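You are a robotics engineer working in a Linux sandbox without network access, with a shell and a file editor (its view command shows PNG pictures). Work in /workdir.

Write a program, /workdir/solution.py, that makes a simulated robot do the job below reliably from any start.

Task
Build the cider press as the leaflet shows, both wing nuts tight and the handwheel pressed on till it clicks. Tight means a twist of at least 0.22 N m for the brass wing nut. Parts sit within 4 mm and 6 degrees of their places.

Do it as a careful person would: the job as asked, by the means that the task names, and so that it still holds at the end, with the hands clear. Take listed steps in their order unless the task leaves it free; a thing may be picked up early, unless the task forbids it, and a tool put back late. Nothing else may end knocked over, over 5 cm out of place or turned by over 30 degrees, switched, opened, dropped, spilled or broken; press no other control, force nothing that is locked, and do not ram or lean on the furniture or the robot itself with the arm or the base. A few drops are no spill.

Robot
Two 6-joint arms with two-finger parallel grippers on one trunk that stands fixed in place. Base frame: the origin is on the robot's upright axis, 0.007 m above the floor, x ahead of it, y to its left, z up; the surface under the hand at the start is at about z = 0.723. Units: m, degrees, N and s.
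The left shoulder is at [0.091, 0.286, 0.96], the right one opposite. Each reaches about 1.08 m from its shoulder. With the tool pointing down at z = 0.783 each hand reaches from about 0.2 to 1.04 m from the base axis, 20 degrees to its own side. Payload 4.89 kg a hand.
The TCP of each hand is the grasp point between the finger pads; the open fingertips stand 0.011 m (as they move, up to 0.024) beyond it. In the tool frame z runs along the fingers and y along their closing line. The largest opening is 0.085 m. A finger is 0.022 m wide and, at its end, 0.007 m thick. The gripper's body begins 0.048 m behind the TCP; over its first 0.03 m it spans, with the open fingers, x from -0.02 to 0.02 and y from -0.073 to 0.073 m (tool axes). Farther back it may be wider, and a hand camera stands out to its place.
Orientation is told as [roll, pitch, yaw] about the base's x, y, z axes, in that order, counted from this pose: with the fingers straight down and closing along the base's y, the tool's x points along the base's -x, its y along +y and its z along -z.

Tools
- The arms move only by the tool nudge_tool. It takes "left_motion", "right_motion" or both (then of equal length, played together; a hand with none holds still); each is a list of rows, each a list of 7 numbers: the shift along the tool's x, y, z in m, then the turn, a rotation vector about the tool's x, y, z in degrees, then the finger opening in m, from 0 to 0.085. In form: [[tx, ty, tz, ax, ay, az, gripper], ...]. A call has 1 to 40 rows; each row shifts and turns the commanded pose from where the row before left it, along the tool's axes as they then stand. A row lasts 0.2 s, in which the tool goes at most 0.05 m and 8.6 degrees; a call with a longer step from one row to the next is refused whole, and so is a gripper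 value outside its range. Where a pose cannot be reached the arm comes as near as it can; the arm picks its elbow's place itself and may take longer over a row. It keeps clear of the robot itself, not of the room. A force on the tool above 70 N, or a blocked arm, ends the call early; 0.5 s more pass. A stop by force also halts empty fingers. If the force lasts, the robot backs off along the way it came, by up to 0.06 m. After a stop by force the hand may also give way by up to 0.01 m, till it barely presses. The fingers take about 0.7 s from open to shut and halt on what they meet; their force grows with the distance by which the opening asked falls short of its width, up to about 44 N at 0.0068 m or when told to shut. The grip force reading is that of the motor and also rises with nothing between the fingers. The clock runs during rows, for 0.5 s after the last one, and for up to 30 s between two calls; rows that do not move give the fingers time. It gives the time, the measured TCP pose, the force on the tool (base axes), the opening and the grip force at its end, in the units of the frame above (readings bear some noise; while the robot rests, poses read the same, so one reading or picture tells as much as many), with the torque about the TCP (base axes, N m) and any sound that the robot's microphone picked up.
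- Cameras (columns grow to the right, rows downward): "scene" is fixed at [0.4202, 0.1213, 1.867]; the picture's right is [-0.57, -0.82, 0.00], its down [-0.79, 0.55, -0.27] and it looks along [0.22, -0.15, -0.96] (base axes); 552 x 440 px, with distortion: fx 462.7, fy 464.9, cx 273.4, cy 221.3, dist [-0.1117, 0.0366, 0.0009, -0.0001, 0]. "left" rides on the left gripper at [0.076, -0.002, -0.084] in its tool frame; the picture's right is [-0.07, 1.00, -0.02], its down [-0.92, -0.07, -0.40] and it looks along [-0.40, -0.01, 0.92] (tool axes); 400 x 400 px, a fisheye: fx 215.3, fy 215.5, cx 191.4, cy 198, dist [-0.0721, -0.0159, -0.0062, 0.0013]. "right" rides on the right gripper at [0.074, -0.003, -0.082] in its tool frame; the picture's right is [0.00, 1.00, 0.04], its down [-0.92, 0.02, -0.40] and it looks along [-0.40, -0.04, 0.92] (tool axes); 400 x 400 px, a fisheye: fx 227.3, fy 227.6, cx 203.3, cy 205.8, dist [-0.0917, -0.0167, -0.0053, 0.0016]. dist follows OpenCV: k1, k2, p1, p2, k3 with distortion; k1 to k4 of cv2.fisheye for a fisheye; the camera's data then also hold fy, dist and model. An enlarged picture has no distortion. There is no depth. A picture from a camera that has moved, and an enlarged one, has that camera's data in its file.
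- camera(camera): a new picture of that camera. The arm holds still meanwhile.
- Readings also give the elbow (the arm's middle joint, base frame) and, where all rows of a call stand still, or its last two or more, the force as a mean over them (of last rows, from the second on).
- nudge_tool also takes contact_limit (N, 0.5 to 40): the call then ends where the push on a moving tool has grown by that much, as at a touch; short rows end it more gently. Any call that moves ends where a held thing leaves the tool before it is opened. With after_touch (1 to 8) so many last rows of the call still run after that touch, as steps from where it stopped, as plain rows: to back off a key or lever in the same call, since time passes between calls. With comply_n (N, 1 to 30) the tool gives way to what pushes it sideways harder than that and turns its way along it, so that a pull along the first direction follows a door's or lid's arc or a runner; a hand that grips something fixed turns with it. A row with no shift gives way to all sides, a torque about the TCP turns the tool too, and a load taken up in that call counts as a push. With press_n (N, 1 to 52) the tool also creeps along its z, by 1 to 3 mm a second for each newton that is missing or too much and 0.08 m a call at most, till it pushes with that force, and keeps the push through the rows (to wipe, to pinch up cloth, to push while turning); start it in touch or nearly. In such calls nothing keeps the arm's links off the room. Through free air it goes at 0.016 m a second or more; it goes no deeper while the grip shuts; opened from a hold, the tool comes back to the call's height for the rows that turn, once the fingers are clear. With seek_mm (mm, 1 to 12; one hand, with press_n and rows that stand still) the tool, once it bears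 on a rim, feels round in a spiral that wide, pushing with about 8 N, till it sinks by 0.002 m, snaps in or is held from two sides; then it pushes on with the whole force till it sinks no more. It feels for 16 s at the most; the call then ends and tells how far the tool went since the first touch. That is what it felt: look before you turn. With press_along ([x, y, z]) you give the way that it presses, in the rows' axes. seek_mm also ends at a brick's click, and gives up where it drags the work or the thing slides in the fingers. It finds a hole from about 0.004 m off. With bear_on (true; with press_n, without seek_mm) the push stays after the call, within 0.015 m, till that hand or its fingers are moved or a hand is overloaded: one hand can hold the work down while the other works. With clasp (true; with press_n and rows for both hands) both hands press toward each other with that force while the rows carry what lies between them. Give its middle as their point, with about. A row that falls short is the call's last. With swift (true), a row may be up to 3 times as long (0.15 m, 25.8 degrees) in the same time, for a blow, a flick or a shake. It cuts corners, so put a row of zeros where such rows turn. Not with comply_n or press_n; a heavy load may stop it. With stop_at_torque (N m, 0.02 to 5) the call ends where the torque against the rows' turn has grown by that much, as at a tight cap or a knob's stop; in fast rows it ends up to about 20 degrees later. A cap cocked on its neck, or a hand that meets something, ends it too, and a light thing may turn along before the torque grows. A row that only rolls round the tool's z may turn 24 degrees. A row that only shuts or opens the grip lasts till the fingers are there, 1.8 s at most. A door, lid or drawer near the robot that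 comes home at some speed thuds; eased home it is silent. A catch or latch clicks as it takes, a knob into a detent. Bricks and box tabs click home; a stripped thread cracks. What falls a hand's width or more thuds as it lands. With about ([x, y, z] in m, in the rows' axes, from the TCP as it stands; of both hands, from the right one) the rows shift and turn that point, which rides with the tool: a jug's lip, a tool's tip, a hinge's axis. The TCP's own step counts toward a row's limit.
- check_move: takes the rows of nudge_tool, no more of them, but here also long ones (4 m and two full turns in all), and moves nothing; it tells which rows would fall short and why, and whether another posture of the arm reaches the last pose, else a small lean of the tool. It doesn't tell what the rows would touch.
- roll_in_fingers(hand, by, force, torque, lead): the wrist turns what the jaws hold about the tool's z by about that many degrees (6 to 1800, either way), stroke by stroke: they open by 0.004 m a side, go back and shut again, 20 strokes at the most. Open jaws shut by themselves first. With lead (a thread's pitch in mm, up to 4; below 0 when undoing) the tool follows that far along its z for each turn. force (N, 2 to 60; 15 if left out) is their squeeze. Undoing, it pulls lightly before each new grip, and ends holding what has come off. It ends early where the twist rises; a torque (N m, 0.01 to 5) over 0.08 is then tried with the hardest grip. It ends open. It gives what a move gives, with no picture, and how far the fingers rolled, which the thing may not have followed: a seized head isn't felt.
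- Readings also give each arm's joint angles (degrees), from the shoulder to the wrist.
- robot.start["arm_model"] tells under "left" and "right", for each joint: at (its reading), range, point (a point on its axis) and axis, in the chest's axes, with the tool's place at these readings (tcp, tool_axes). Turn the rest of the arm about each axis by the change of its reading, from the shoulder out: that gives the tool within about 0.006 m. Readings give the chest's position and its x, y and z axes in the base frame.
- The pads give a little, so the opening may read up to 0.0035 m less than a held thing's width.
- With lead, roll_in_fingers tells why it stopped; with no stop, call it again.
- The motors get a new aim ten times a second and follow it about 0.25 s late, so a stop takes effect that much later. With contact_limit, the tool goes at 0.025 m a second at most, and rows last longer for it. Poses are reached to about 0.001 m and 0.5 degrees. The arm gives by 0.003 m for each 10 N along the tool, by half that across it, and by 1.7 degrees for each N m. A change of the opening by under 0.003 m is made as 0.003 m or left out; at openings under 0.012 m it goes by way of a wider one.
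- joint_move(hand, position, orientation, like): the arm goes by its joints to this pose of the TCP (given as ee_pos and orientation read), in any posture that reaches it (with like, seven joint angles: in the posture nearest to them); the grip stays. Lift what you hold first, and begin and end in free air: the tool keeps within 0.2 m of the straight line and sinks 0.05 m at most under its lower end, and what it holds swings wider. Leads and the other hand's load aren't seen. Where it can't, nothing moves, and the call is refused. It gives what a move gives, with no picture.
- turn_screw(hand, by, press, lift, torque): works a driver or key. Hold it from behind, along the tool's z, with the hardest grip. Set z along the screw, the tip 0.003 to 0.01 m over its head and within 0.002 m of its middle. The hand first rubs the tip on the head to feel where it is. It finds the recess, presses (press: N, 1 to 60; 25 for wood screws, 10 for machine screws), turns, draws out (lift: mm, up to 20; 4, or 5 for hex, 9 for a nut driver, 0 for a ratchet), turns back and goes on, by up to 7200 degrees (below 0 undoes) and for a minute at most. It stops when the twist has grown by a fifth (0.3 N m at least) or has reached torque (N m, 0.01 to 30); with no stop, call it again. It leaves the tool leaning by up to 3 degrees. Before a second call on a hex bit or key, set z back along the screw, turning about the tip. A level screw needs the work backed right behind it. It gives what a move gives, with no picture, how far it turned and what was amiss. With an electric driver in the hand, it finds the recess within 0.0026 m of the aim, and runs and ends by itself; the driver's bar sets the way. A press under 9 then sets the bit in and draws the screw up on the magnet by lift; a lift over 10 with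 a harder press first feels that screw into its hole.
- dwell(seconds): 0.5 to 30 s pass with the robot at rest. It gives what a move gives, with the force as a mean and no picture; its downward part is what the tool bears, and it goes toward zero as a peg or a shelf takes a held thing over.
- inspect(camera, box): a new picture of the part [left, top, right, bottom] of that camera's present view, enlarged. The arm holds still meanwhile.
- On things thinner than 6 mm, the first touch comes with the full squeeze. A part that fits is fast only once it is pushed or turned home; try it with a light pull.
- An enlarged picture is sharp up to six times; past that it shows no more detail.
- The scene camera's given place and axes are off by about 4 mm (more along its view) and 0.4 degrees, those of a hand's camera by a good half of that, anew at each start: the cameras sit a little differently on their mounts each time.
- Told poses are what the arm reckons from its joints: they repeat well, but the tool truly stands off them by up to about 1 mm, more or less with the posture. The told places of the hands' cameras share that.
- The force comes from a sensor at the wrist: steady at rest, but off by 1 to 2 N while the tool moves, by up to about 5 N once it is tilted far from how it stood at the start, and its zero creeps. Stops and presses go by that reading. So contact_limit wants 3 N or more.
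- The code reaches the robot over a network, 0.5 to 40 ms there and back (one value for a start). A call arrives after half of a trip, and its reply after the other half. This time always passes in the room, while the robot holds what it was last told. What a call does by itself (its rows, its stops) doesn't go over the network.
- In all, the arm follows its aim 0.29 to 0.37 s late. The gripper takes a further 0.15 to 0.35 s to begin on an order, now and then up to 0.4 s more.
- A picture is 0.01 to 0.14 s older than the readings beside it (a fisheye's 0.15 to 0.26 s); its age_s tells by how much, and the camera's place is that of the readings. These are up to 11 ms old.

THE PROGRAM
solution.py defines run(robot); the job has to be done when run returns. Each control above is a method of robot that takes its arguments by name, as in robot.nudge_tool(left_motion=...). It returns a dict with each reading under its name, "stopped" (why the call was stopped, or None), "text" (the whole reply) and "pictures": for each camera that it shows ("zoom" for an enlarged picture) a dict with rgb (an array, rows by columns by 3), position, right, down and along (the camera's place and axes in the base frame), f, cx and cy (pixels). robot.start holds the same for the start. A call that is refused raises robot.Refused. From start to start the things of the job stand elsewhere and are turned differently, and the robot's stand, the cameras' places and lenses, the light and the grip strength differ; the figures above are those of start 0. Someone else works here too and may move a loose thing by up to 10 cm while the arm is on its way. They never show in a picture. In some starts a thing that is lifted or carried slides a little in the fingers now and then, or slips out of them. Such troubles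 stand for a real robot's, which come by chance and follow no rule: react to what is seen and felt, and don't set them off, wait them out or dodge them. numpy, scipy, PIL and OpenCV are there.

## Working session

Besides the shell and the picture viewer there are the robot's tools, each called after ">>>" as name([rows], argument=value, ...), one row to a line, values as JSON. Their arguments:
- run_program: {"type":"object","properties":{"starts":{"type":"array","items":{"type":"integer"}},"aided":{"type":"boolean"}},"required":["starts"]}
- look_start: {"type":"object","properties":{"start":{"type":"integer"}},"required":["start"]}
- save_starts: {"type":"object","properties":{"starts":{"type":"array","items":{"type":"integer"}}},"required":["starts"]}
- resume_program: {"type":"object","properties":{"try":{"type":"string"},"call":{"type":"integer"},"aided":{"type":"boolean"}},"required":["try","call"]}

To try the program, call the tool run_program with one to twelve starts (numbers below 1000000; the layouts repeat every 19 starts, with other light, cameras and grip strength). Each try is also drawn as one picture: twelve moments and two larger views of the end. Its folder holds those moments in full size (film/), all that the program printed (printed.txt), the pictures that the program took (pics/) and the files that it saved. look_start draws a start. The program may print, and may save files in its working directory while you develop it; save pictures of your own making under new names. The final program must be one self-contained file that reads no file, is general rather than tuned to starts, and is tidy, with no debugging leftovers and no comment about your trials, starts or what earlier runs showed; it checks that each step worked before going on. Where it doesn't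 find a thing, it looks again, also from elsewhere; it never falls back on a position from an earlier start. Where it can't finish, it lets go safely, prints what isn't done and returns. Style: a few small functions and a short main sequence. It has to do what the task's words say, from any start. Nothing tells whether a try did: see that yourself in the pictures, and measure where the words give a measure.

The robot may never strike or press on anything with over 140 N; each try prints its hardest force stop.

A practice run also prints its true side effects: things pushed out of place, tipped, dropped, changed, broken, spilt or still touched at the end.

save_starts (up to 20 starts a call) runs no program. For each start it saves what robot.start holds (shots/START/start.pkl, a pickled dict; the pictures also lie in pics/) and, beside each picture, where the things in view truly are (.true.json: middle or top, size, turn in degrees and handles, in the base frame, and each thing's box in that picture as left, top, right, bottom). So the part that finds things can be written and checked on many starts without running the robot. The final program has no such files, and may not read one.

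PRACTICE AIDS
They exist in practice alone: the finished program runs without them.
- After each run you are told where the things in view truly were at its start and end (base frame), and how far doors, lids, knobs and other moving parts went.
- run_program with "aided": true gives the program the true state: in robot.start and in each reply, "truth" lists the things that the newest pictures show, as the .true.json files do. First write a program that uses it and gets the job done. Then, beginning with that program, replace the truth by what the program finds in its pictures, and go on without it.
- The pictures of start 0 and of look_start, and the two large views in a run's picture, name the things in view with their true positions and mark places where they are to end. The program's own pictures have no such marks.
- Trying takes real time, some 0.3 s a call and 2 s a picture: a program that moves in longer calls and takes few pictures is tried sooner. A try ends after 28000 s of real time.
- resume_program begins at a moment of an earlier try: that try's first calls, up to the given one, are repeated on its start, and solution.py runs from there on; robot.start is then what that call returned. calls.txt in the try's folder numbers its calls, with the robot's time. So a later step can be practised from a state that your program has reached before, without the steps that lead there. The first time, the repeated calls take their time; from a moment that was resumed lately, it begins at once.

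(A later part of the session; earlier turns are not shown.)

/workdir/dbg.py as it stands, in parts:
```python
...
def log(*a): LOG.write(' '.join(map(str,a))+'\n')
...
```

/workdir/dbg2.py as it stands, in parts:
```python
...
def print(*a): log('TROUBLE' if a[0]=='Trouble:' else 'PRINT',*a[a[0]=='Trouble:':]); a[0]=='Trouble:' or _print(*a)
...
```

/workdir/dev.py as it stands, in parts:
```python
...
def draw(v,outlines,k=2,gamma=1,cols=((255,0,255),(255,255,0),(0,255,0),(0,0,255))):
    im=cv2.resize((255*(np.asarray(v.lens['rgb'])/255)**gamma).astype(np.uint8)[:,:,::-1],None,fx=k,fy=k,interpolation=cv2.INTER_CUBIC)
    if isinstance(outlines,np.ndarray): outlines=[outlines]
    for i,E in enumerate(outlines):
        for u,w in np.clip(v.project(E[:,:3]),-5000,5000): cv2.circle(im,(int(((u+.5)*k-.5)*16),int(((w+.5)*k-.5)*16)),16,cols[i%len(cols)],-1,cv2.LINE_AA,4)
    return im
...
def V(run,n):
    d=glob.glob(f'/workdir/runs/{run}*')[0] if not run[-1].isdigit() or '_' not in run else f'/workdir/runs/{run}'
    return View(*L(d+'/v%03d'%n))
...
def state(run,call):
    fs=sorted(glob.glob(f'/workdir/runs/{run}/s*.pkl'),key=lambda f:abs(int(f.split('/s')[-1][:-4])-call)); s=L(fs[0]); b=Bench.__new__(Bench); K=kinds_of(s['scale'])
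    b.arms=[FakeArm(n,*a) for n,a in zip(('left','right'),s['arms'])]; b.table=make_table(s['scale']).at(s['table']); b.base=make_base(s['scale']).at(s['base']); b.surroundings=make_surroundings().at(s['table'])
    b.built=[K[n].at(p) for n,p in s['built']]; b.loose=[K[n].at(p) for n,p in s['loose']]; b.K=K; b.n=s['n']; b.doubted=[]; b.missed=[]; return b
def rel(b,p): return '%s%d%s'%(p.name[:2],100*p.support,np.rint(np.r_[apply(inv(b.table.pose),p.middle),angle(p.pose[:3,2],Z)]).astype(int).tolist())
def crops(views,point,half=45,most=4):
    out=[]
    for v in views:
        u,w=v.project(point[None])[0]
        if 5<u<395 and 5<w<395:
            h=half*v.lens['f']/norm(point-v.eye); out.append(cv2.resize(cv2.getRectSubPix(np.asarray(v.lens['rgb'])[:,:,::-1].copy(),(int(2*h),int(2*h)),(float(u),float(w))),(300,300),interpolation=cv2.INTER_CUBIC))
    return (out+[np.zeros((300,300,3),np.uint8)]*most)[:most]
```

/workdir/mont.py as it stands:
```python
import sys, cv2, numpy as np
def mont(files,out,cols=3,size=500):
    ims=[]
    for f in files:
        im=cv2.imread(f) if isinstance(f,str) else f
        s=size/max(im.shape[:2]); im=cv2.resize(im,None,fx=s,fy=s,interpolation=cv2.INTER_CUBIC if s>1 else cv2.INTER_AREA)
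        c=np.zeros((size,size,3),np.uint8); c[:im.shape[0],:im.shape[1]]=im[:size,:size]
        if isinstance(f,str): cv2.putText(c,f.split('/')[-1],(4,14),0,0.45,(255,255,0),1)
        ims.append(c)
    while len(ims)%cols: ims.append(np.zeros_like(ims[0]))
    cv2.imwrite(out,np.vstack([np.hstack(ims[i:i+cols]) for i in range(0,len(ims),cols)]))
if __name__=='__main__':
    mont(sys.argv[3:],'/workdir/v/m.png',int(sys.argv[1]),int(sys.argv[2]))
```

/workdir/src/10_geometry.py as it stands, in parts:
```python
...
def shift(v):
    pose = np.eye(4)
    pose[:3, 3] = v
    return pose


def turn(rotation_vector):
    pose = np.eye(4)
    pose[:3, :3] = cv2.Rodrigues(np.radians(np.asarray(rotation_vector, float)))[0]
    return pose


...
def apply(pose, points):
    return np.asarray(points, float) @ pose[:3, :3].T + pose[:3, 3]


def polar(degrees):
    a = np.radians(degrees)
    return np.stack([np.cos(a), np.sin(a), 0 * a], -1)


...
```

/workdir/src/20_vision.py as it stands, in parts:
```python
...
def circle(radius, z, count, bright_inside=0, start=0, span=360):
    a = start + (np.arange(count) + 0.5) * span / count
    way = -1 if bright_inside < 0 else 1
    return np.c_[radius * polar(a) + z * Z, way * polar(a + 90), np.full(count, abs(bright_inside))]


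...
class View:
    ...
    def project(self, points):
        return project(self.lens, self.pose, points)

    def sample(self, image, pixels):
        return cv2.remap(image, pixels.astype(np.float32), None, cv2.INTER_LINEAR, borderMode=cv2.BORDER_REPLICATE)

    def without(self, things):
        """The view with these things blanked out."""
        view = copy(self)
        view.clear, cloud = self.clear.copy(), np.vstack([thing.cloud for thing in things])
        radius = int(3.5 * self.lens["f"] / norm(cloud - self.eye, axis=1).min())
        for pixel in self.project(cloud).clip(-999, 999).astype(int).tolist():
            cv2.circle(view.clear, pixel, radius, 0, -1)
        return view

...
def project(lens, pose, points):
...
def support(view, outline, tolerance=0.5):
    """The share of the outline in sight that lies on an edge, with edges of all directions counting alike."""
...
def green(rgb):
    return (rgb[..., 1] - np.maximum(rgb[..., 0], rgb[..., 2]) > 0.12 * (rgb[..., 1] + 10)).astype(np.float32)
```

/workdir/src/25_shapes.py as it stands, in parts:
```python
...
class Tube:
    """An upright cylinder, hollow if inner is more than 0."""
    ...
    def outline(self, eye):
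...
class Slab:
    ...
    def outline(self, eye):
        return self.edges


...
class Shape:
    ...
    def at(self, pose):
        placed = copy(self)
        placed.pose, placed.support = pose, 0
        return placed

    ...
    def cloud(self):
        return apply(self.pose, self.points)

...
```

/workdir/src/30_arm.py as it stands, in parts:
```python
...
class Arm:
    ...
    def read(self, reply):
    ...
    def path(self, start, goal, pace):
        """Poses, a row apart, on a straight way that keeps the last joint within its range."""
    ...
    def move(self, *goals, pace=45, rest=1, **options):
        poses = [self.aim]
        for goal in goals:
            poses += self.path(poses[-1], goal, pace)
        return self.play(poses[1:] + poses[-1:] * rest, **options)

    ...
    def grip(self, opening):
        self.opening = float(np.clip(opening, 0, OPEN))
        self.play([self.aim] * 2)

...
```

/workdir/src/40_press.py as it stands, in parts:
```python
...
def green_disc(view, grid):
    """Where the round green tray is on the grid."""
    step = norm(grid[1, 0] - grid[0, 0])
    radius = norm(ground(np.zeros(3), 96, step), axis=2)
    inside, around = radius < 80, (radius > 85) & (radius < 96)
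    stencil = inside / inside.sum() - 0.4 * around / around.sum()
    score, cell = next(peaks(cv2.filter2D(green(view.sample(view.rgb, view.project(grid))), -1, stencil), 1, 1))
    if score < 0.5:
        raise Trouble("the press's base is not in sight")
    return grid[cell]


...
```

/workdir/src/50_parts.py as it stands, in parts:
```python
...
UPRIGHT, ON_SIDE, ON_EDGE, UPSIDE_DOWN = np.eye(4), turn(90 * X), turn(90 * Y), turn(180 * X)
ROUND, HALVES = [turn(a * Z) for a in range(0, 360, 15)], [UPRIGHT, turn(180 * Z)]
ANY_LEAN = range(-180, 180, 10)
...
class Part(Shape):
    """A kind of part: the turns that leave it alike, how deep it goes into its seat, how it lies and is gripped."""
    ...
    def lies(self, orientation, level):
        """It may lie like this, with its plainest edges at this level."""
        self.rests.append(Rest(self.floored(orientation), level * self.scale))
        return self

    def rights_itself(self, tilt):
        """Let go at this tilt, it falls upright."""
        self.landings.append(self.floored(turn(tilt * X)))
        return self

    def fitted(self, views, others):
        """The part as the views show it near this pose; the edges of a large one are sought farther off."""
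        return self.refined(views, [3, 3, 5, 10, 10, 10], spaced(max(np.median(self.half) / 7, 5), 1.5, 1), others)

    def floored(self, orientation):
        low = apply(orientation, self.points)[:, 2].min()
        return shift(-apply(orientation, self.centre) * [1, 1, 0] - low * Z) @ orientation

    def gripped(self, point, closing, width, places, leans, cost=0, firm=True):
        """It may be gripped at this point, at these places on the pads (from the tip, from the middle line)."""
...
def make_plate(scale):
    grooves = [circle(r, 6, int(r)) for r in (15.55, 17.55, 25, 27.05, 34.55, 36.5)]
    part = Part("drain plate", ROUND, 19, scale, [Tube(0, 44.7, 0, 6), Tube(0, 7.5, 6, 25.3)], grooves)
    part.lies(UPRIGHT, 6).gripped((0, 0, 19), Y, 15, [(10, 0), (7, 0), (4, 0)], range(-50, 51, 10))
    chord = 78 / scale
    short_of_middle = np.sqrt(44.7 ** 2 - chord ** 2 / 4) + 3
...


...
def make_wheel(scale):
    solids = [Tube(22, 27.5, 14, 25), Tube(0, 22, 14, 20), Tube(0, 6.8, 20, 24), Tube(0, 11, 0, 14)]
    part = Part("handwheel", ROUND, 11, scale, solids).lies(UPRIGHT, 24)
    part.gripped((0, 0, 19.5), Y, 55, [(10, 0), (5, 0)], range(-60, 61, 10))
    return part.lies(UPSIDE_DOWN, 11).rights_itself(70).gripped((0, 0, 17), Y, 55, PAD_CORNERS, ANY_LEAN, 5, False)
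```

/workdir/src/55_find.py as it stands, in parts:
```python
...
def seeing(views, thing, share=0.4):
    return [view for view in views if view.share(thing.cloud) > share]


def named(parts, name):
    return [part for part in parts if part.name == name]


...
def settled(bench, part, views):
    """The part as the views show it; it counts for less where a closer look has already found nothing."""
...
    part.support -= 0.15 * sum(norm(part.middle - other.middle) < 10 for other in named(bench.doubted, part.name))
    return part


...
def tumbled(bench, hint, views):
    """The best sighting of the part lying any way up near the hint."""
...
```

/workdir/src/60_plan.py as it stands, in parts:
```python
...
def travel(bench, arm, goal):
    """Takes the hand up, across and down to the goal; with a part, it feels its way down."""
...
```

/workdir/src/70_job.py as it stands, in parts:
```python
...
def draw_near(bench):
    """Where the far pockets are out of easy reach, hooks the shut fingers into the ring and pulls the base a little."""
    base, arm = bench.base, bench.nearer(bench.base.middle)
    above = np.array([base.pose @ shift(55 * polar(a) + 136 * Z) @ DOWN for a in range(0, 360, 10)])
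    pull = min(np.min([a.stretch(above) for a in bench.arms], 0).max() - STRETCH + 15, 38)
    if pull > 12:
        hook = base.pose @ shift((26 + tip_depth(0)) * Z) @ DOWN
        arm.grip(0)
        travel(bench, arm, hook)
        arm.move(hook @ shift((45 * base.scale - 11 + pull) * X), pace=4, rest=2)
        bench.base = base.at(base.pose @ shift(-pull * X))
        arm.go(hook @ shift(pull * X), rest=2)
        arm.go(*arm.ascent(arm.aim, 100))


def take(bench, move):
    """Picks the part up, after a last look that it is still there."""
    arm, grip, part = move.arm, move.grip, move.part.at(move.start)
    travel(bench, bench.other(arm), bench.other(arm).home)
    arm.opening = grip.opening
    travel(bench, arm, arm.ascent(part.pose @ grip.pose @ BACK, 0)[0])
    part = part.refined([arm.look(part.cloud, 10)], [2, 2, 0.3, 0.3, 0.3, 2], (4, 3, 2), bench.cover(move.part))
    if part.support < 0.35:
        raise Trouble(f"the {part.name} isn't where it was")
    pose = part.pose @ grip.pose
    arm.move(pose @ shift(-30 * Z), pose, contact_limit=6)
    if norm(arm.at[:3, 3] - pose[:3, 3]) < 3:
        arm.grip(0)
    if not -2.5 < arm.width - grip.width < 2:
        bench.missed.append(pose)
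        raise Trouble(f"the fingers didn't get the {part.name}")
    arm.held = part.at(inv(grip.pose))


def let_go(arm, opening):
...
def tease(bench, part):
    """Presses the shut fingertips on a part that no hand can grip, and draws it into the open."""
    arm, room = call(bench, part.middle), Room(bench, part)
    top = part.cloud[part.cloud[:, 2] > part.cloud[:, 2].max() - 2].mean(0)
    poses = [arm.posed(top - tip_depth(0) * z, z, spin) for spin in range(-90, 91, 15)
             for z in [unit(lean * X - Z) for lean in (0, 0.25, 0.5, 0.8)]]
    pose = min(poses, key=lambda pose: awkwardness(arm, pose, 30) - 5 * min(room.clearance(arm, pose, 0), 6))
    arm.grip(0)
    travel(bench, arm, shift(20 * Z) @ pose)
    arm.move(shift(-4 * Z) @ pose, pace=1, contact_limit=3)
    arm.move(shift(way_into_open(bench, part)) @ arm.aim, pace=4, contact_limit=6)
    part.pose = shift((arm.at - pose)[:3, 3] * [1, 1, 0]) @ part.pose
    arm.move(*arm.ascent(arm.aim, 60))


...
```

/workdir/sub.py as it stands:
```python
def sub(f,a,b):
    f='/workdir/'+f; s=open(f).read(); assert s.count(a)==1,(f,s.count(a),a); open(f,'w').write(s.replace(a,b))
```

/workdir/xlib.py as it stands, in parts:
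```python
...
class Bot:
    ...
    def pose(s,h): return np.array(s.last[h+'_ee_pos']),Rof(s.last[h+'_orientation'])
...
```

```bash
cd /workdir && cat > lg2.sh <<'EOF'
#!/bin/bash
# one line per step
grep -v "fit \|base sup\|  meas\|mv seat\|  seated\|^  File\|^    " /workdir/runs/$1/log.txt | sed -e 's/#[0-9]* \[[^]]*\]//' -e 's/F \[.*Tz [^ ]*//' -e 's/spin [^ ]*//' -e 's/ real [0-9]*//' -e 's/wi[0-9]*\[[^]]*\]//g' | tr -s ' ' | awk '/^STEP|^SWEEP/{printf "\n"} {printf "%s |", $0}' | cut -c1-${2:-300}; echo
EOF
chmod +x lg2.sh; ./lg2.sh 028_start108; ./lg2.sh 028_start105
```

```text
SWEEP 13 19 of 19 bl48[74, 447, 12, 7] sc59[149, 7, 43, 1] oa61[-90, 329, 50, 0] |
STEP flip drain plate | exam 33 sup 0.81 [-0.2 0.2 0.6] tilt 0 | mv take l dz 0.4 w 15.1  | mv travel l dz 0.4 w 15.1  | mv set_down l dz 2.2 w 15.1 touch  |
SWEEP 36 19 of 19 dr61[66, 304, 10, 156] bl48[73, 447, 12, 7] oa55[-91, 329, 50, 0] sc55[149, 7, 42, 2] |
STEP drain plate | exam 56 sup 0.62 [-0.2 0.4 2.1] tilt 156 | plan left c37 w78/85 tilt 50/55 from [ 68. 299. 24. -114. -108. -10.] [127. 280. 37. 50. -38. 96.] | mv take l dz 0.2 w 0.0  |TROUBLE the fingers didn't get the drain plate |
SWEEP 59 19 of 19 dr60[65, 265, 10, 155] bl51[73, 447, 10, 7] sc56[149, 7, 43, 2] oa57[-66, 246, 50, 0] |
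STEP drain plate | exam 79 sup 0.62 [0. 0.3 1.6] tilt 156 | plan left c47 w78/85 tilt 47/65 from [ 70. 262. 23. -106. -115. 4.] [ 62. 340. 37. 50. -38. 96.] | mv take l dz 0.5 w 0.0  |TROUBLE the fingers didn't get the drain plate |
SWEEP 82 19 of 19 dr59[76, 234, 14, 151] bl51[73, 447, 11, 7] sc59[149, 7, 43, 2] oa60[-66, 246, 50, 1] |
STEP drain plate | exam 102 sup 0.59 [-1. -0.1 -0.9] tilt 156 | plan left c48 w78/85 tilt 47/65 from [ 79. 237. 24. 104. -116. -4.] [ -77. 128. 37. -64. -26. -122.] | mv take l dz -0.0 w 0.0  |TROUBLE the fingers didn't get the drain plate |
STEP flip handwheel | exam 105 sup 0.74 [0.2 0.3 1.3] tilt 3 | mv take r dz 0.2 w 55.6  | mv travel r dz -0.7 w 55.6  | mv set_down r dz 3.7 w 55.6 touch  |
SWEEP 108 19 of 19 ha38[-100, 124, 11, 178] dr56[88, 267, 10, 154] bl48[74, 447, 11, 7] sc55[149, 7, 43, 4] oa57[-90, 329, 50, 0] oa58[-66, 246, 50, 1] |
STEP handwheel |TROUBLE the handwheel isn't where it was |
SWEEP 130 18 of 19 dr52[88, 267, 9, 155] bl52[73, 447, 11, 7] sc55[149, 7, 43, 2] oa58[-66, 246, 50, 0] oa59[-90, 329, 50, 0] |
STEP handwheel |Traceback (most recent call last): |IndexError: list index out of range | |END |


SWEEP 13 19 of 19  |
STEP flip drain plate | exam 33 sup 0.81 [0. 0.2 0.4] tilt 0 | mv take l dz 0.6 w 14.8  | mv travel l dz -0.7 w 14.8  | mv set_down l dz 4.1 w 14.8 touch  |
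SWEEP 36 19 of 19 dr51[44, 337, 12, 172]  |
STEP drain plate | exam 56 sup 0.76 [ 0.8 0.8 -0.6] tilt 175 | plan left c44 w78/85 tilt 35/35 from [ 44. 337. 24. -156. -84. -7.] [ 131. 269. 26. -99. -145. -2.] | mv take l dz -0.0 w 0.0  |TROUBLE the fingers didn't get the drain plate |
SWEEP 59 19 of 19 dr64[25, 324, 12, 156]  |
STEP drain plate | exam 79 sup 0.69 [ 0.5 0.2 -0.1] tilt 157 | plan none 1 | tease [-15. 0. 0.] | mv tease l dz -0.9 w 0.0  | mv tease l dz -0.6 w 0.0  |
STEP drain plate | exam 81 sup 0.67 [11.7 -3.5 -1. ] tilt 179 | plan left c42 w78/85 tilt 41/39 from [ 23. 321. 23. 150. 98. -2.] [ 130. 270. 25. -126. -127. -1.] | mv take l dz -0.2 w 0.0  |TROUBLE the fingers didn't get the drain plate |
SWEEP 84 18 of 19 oa51[-19, 251, 48, 3] oa55[-76, 308, 49, 3] oa58[-51, -39, 65, 19] oa60[-83, -304, 49, 0] |
STEP drain plate |Traceback (most recent call last): |IndexError: list index out of range | |END |
```

```bash
cd /workdir && cat > t41.py <<'EOF'
from dev import *
run='028_start105'; b=state(run,9999); views=[V(run,n) for n in range(84,104)]
p=tumbled(b,b.K['oak stave'].at(shift(apply(b.base.pose,55*Z)-b.K['oak stave'].centre)),views); print(rel(b,p),[(len(p.outline(v,[b.base])),round(support(v,p.outline(v,[b.base])),2)) for v in seeing(views,p)])
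ims=[draw(v,p.outline(v,[b.base]),2) for v in seeing(views,p)][:2]+crops(views,np.array([800,235,765.]),80,2)
run='028_start108'; b=state(run,9999); views=[V(run,n) for n in range(130,150)]
ims+=[np.asarray(v.lens['rgb'])[:,:,::-1].copy() for v in [views[i] for i in (4,8,12,16)]]
mont(ims,'v/m.png',4,400)
EOF
python3 t41.py; grep "set_down r" runs/028_start108/log.txt | cut -c1-80
```

```text
oa59[-55, -39, 75, 20] [(81, np.float64(0.5)), (61, np.float64(0.73))]
  mv set_down r #248 [641.1 241.9 770.9] dz 3.7 F [-0.6  0.7  0.1] Tz -0.16 w 55
```

View /workdir/v/m.png

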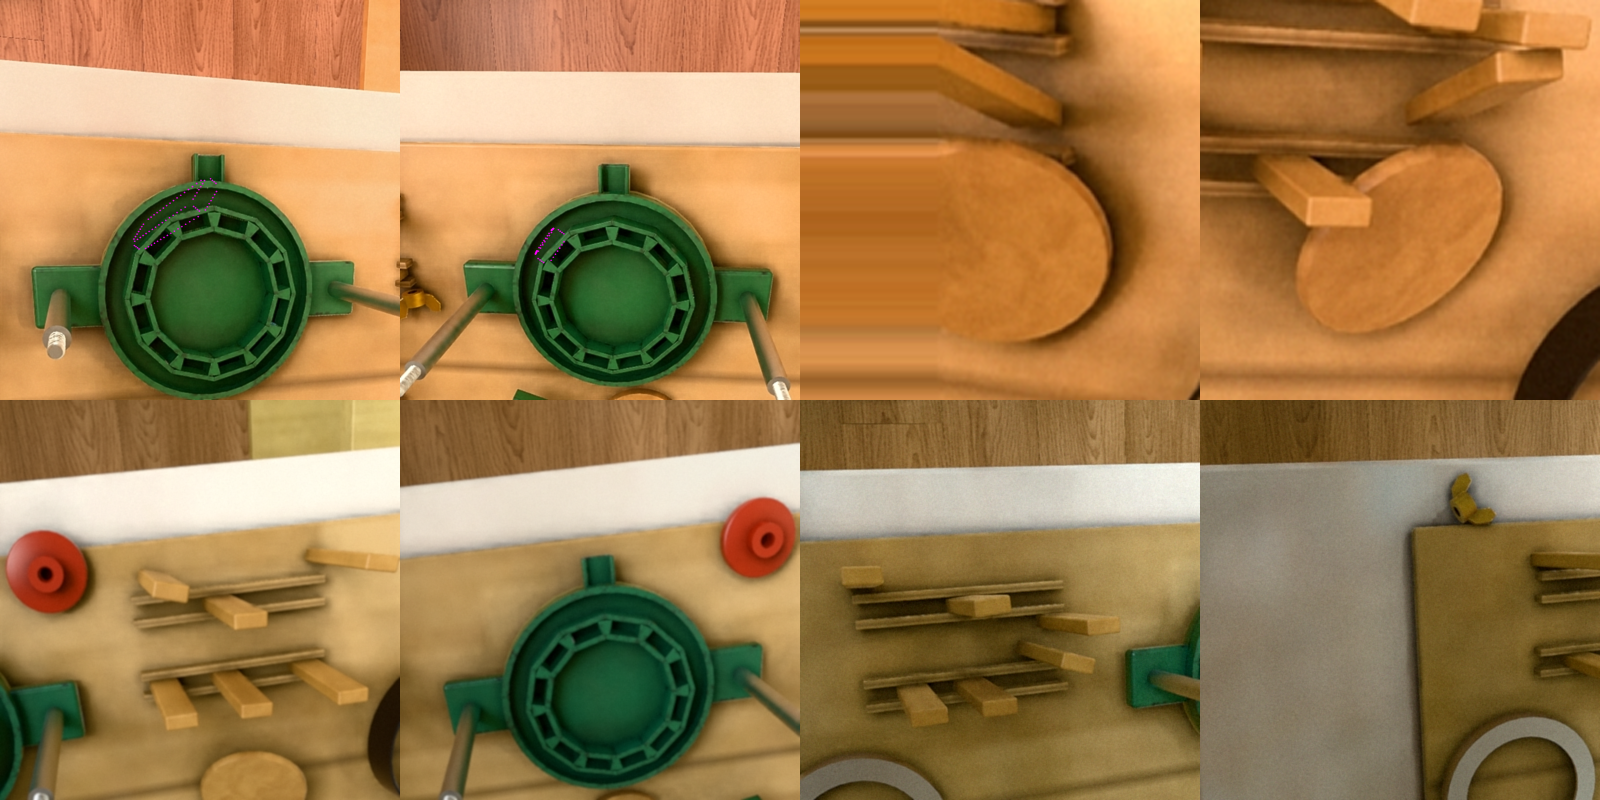

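```bash
cd /workdir && cat > /tmp/p8.py <<'EOF'
import sys; sys.path.insert(0,'/workdir')
from sub import sub
sub('src/50_parts.py','''    chord = 78 / scale
    short_of_middle = np.sqrt(44.7 ** 2 - chord ** 2 / 4) + 3
    return part.rights_itself(55).gripped((short_of_middle, 0, 3), Y, chord, [(2, 0)], ANY_LEAN, 5, False)
''','''    return part.lies(turn(155 * X), 18).rights_itself(45).gripped((39, 0, 3), Z, 6, [(5, 0), (9, 0)], ANY_LEAN, 5, False)
''')
sub('src/70_job.py','''    top = part.cloud[part.cloud[:, 2] > part.cloud[:, 2].max() - 2].mean(0)
''','''    heights = part.cloud @ (Z + 0.1 * polar(137.5 * len(bench.missed)))
    top = part.cloud[heights > heights.max() - 2.5].mean(0)
''')
sub('src/70_job.py','''    arm.grip(0)
    travel(bench, arm, shift(20 * Z) @ pose)
    arm.move(shift(-4 * Z) @ pose, pace=1, contact_limit=3)
''','''    bench.missed.append(pose)
    arm.grip(0)
    travel(bench, arm, shift(20 * Z) @ pose)
    arm.move(shift(-25 * Z) @ pose, pace=1.2, contact_limit=3)
''')
sub('src/55_find.py','''    """The part as the views show it; it counts for less where a closer look has already found nothing."""
    part = part.fitted(seeing(views, part), [bench.base] + bench.built)
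''','''    """The part as the views show it; it counts for less if it has the base's colour or a closer look found nothing."""
    views = seeing(views, part)
    part = part.fitted(views, [bench.base] + bench.built)
    for view in views * (part.name in ("oak stave", "wing nut")):
        part.support -= green(view.colours((part.cloud[None] + part.middle) / 2)).mean() / 2 / len(views)
''')
sub('src/20_vision.py','''    def without(self''','''    def colours(self, grid):
        return self.sample(self.rgb, self.project(grid))

    def without(self''')
sub('src/40_press.py','green(view.sample(view.rgb, view.project(grid)))','green(view.colours(grid))')
EOF
python3 /tmp/p8.py; cat > t41.py <<'EOF'
from dev import *
import re
def variants(s):
    yield make_wheel(s)
    yield Part("handwheel", ROUND, 11, s, [Tube(22, 27.5, 20, 25), Tube(0, 6.8, 20, 24), Tube(4.3, 11, 0, 14)],(),[Tube(0, 26, 14, 20)])
    yield Part("handwheel", ROUND, 11, s, [Tube(22, 27.5, 17, 25), Tube(0, 6.8, 20, 24), Tube(4.3, 11, 0, 14)],[circle(22,20,27)],[Tube(0, 25, 14, 20)])
    yield Part("handwheel", ROUND, 11, s, [Tube(22, 27.5, 14, 25), Tube(0, 6.8, 20, 24), Tube(4.3, 11, 0, 13)],[circle(22,20,27)],[Tube(0, 25, 13, 20)])
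run='028_start108'; b=state(run,9999)
for n0 in (108,130):
    views=[V(run,n) for n in range(n0,n0+20)]
    print([rel(b,settled(b,K.at(b.table.pose@shift([-100,124,0])@K.floored(UPSIDE_DOWN)),views)) for K in variants(b.base.scale)])
ims=[]
for K in list(variants(b.base.scale))[::2]:
    vs=[V(run,128),V(run,129)]; p=K.at(b.table.pose@shift([-100,124,0])@K.floored(UPSIDE_DOWN)).fitted(vs,[]); print(rel(b,p)); ims+=[draw(v,p.outline(v),2) for v in vs]
for run in ('022_start105','022_start108','022_start110'):
    b=state(run,9999); w=named(b.loose,'handwheel')[0]; n=int(re.findall(r'exam (\d+)',open(f'runs/{run}/log.txt').read())[-1]); vs=[V(run,n),V(run,n+1)]; views=[V(run,n) for n in range(13,33)]
    print([rel(b,K.at(w.pose).fitted(vs,[]))+' %d'%(100*settled(b,K.at(w.pose),views).support) for K in variants(b.base.scale)])
ims+=[draw(v,w.fitted(vs,[]).outline(v),2) for v in vs]
mont(ims,'v/m.png',3,450)
EOF
python3 t41.py
```

```text
['ha38[-100, 124, 11, 179]', 'ha60[-100, 124, 13, 180]', 'ha62[-100, 124, 12, 179]', 'ha63[-100, 124, 12, 180]']
['ha37[-100, 124, 11, 179]', 'ha61[-100, 124, 13, 179]', 'ha62[-100, 124, 12, 179]', 'ha63[-100, 124, 11, 179]']
ha39[-100, 125, 11, 180]
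ha71[-100, 125, 14, 179]
['ha68[139, -230, 11, 3] 69', 'ha62[138, -230, 11, 4] 70', 'ha70[138, -230, 11, 4] 70', 'ha68[139, -230, 11, 3] 69']
['ha71[37, -228, 11, 2] 68', 'ha61[37, -229, 11, 5] 58', 'ha66[37, -229, 10, 5] 64', 'ha71[37, -228, 11, 2] 68']
['ha69[150, -197, 12, 4] 77', 'ha62[150, -196, 12, 4] 68', 'ha64[150, -196, 11, 4] 74', 'ha69[150, -197, 12, 4] 77']
```

View /workdir/v/m.png

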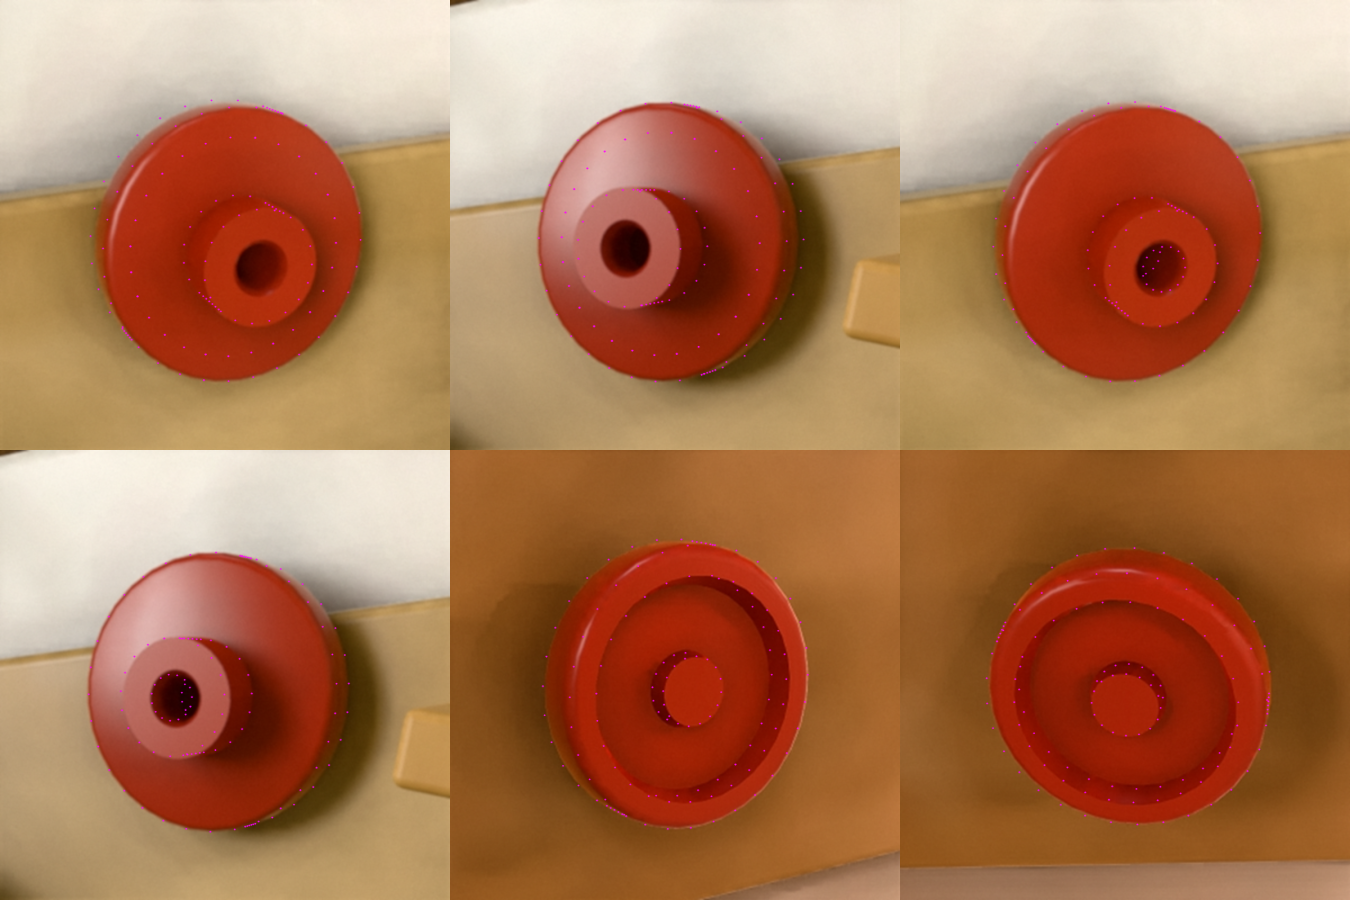

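```bash
cd /workdir && ls && wc -l src/*
```

```text
__pycache__
bak
bd.sh
build.sh
cal0.pkl
cal7.pkl
cal7.py
dbg.py
dbg2.py
dev.py
e1.py
e10.py
e11.py
e12.py
e2.py
e3.py
e4.py
e5.py
e6.py
e7.py
e8.py
e9.py
ec.py
last.py
lg.sh
lg2.sh
meas.py
mk.sh
mont.py
ov.py
pics
runs
shots
solution.py
src
start0
sub.py
t1.py
t10.py
t11.py
t12.py
t13.py
t14.py
t15.py
t16.py
t17.py
t18.py
t19.py
t2.py
t20.py
t21.py
t22.py
t23.py
t24.py
t25.py
t26.py
t27.py
t28.py
t29.py
t3.py
t30.py
t31.py
t32.py
t33.py
t34.py
t35.py
t36.py
t37.py
t38.py
t39.py
t4.py
t40.py
t41.py
t5.py
t6.py
t7.py
t8.py
t9.py
tail_only.py
truth.pkl
v
xfit.py
xlib.py
   98 src/10_geometry.py
  186 src/20_vision.py
  139 src/25_shapes.py
  160 src/30_arm.py
  112 src/40_press.py
  111 src/50_parts.py
  213 src/55_find.py
  197 src/60_plan.py
  226 src/70_job.py
   69 src/90_main.py
 1511 total
```

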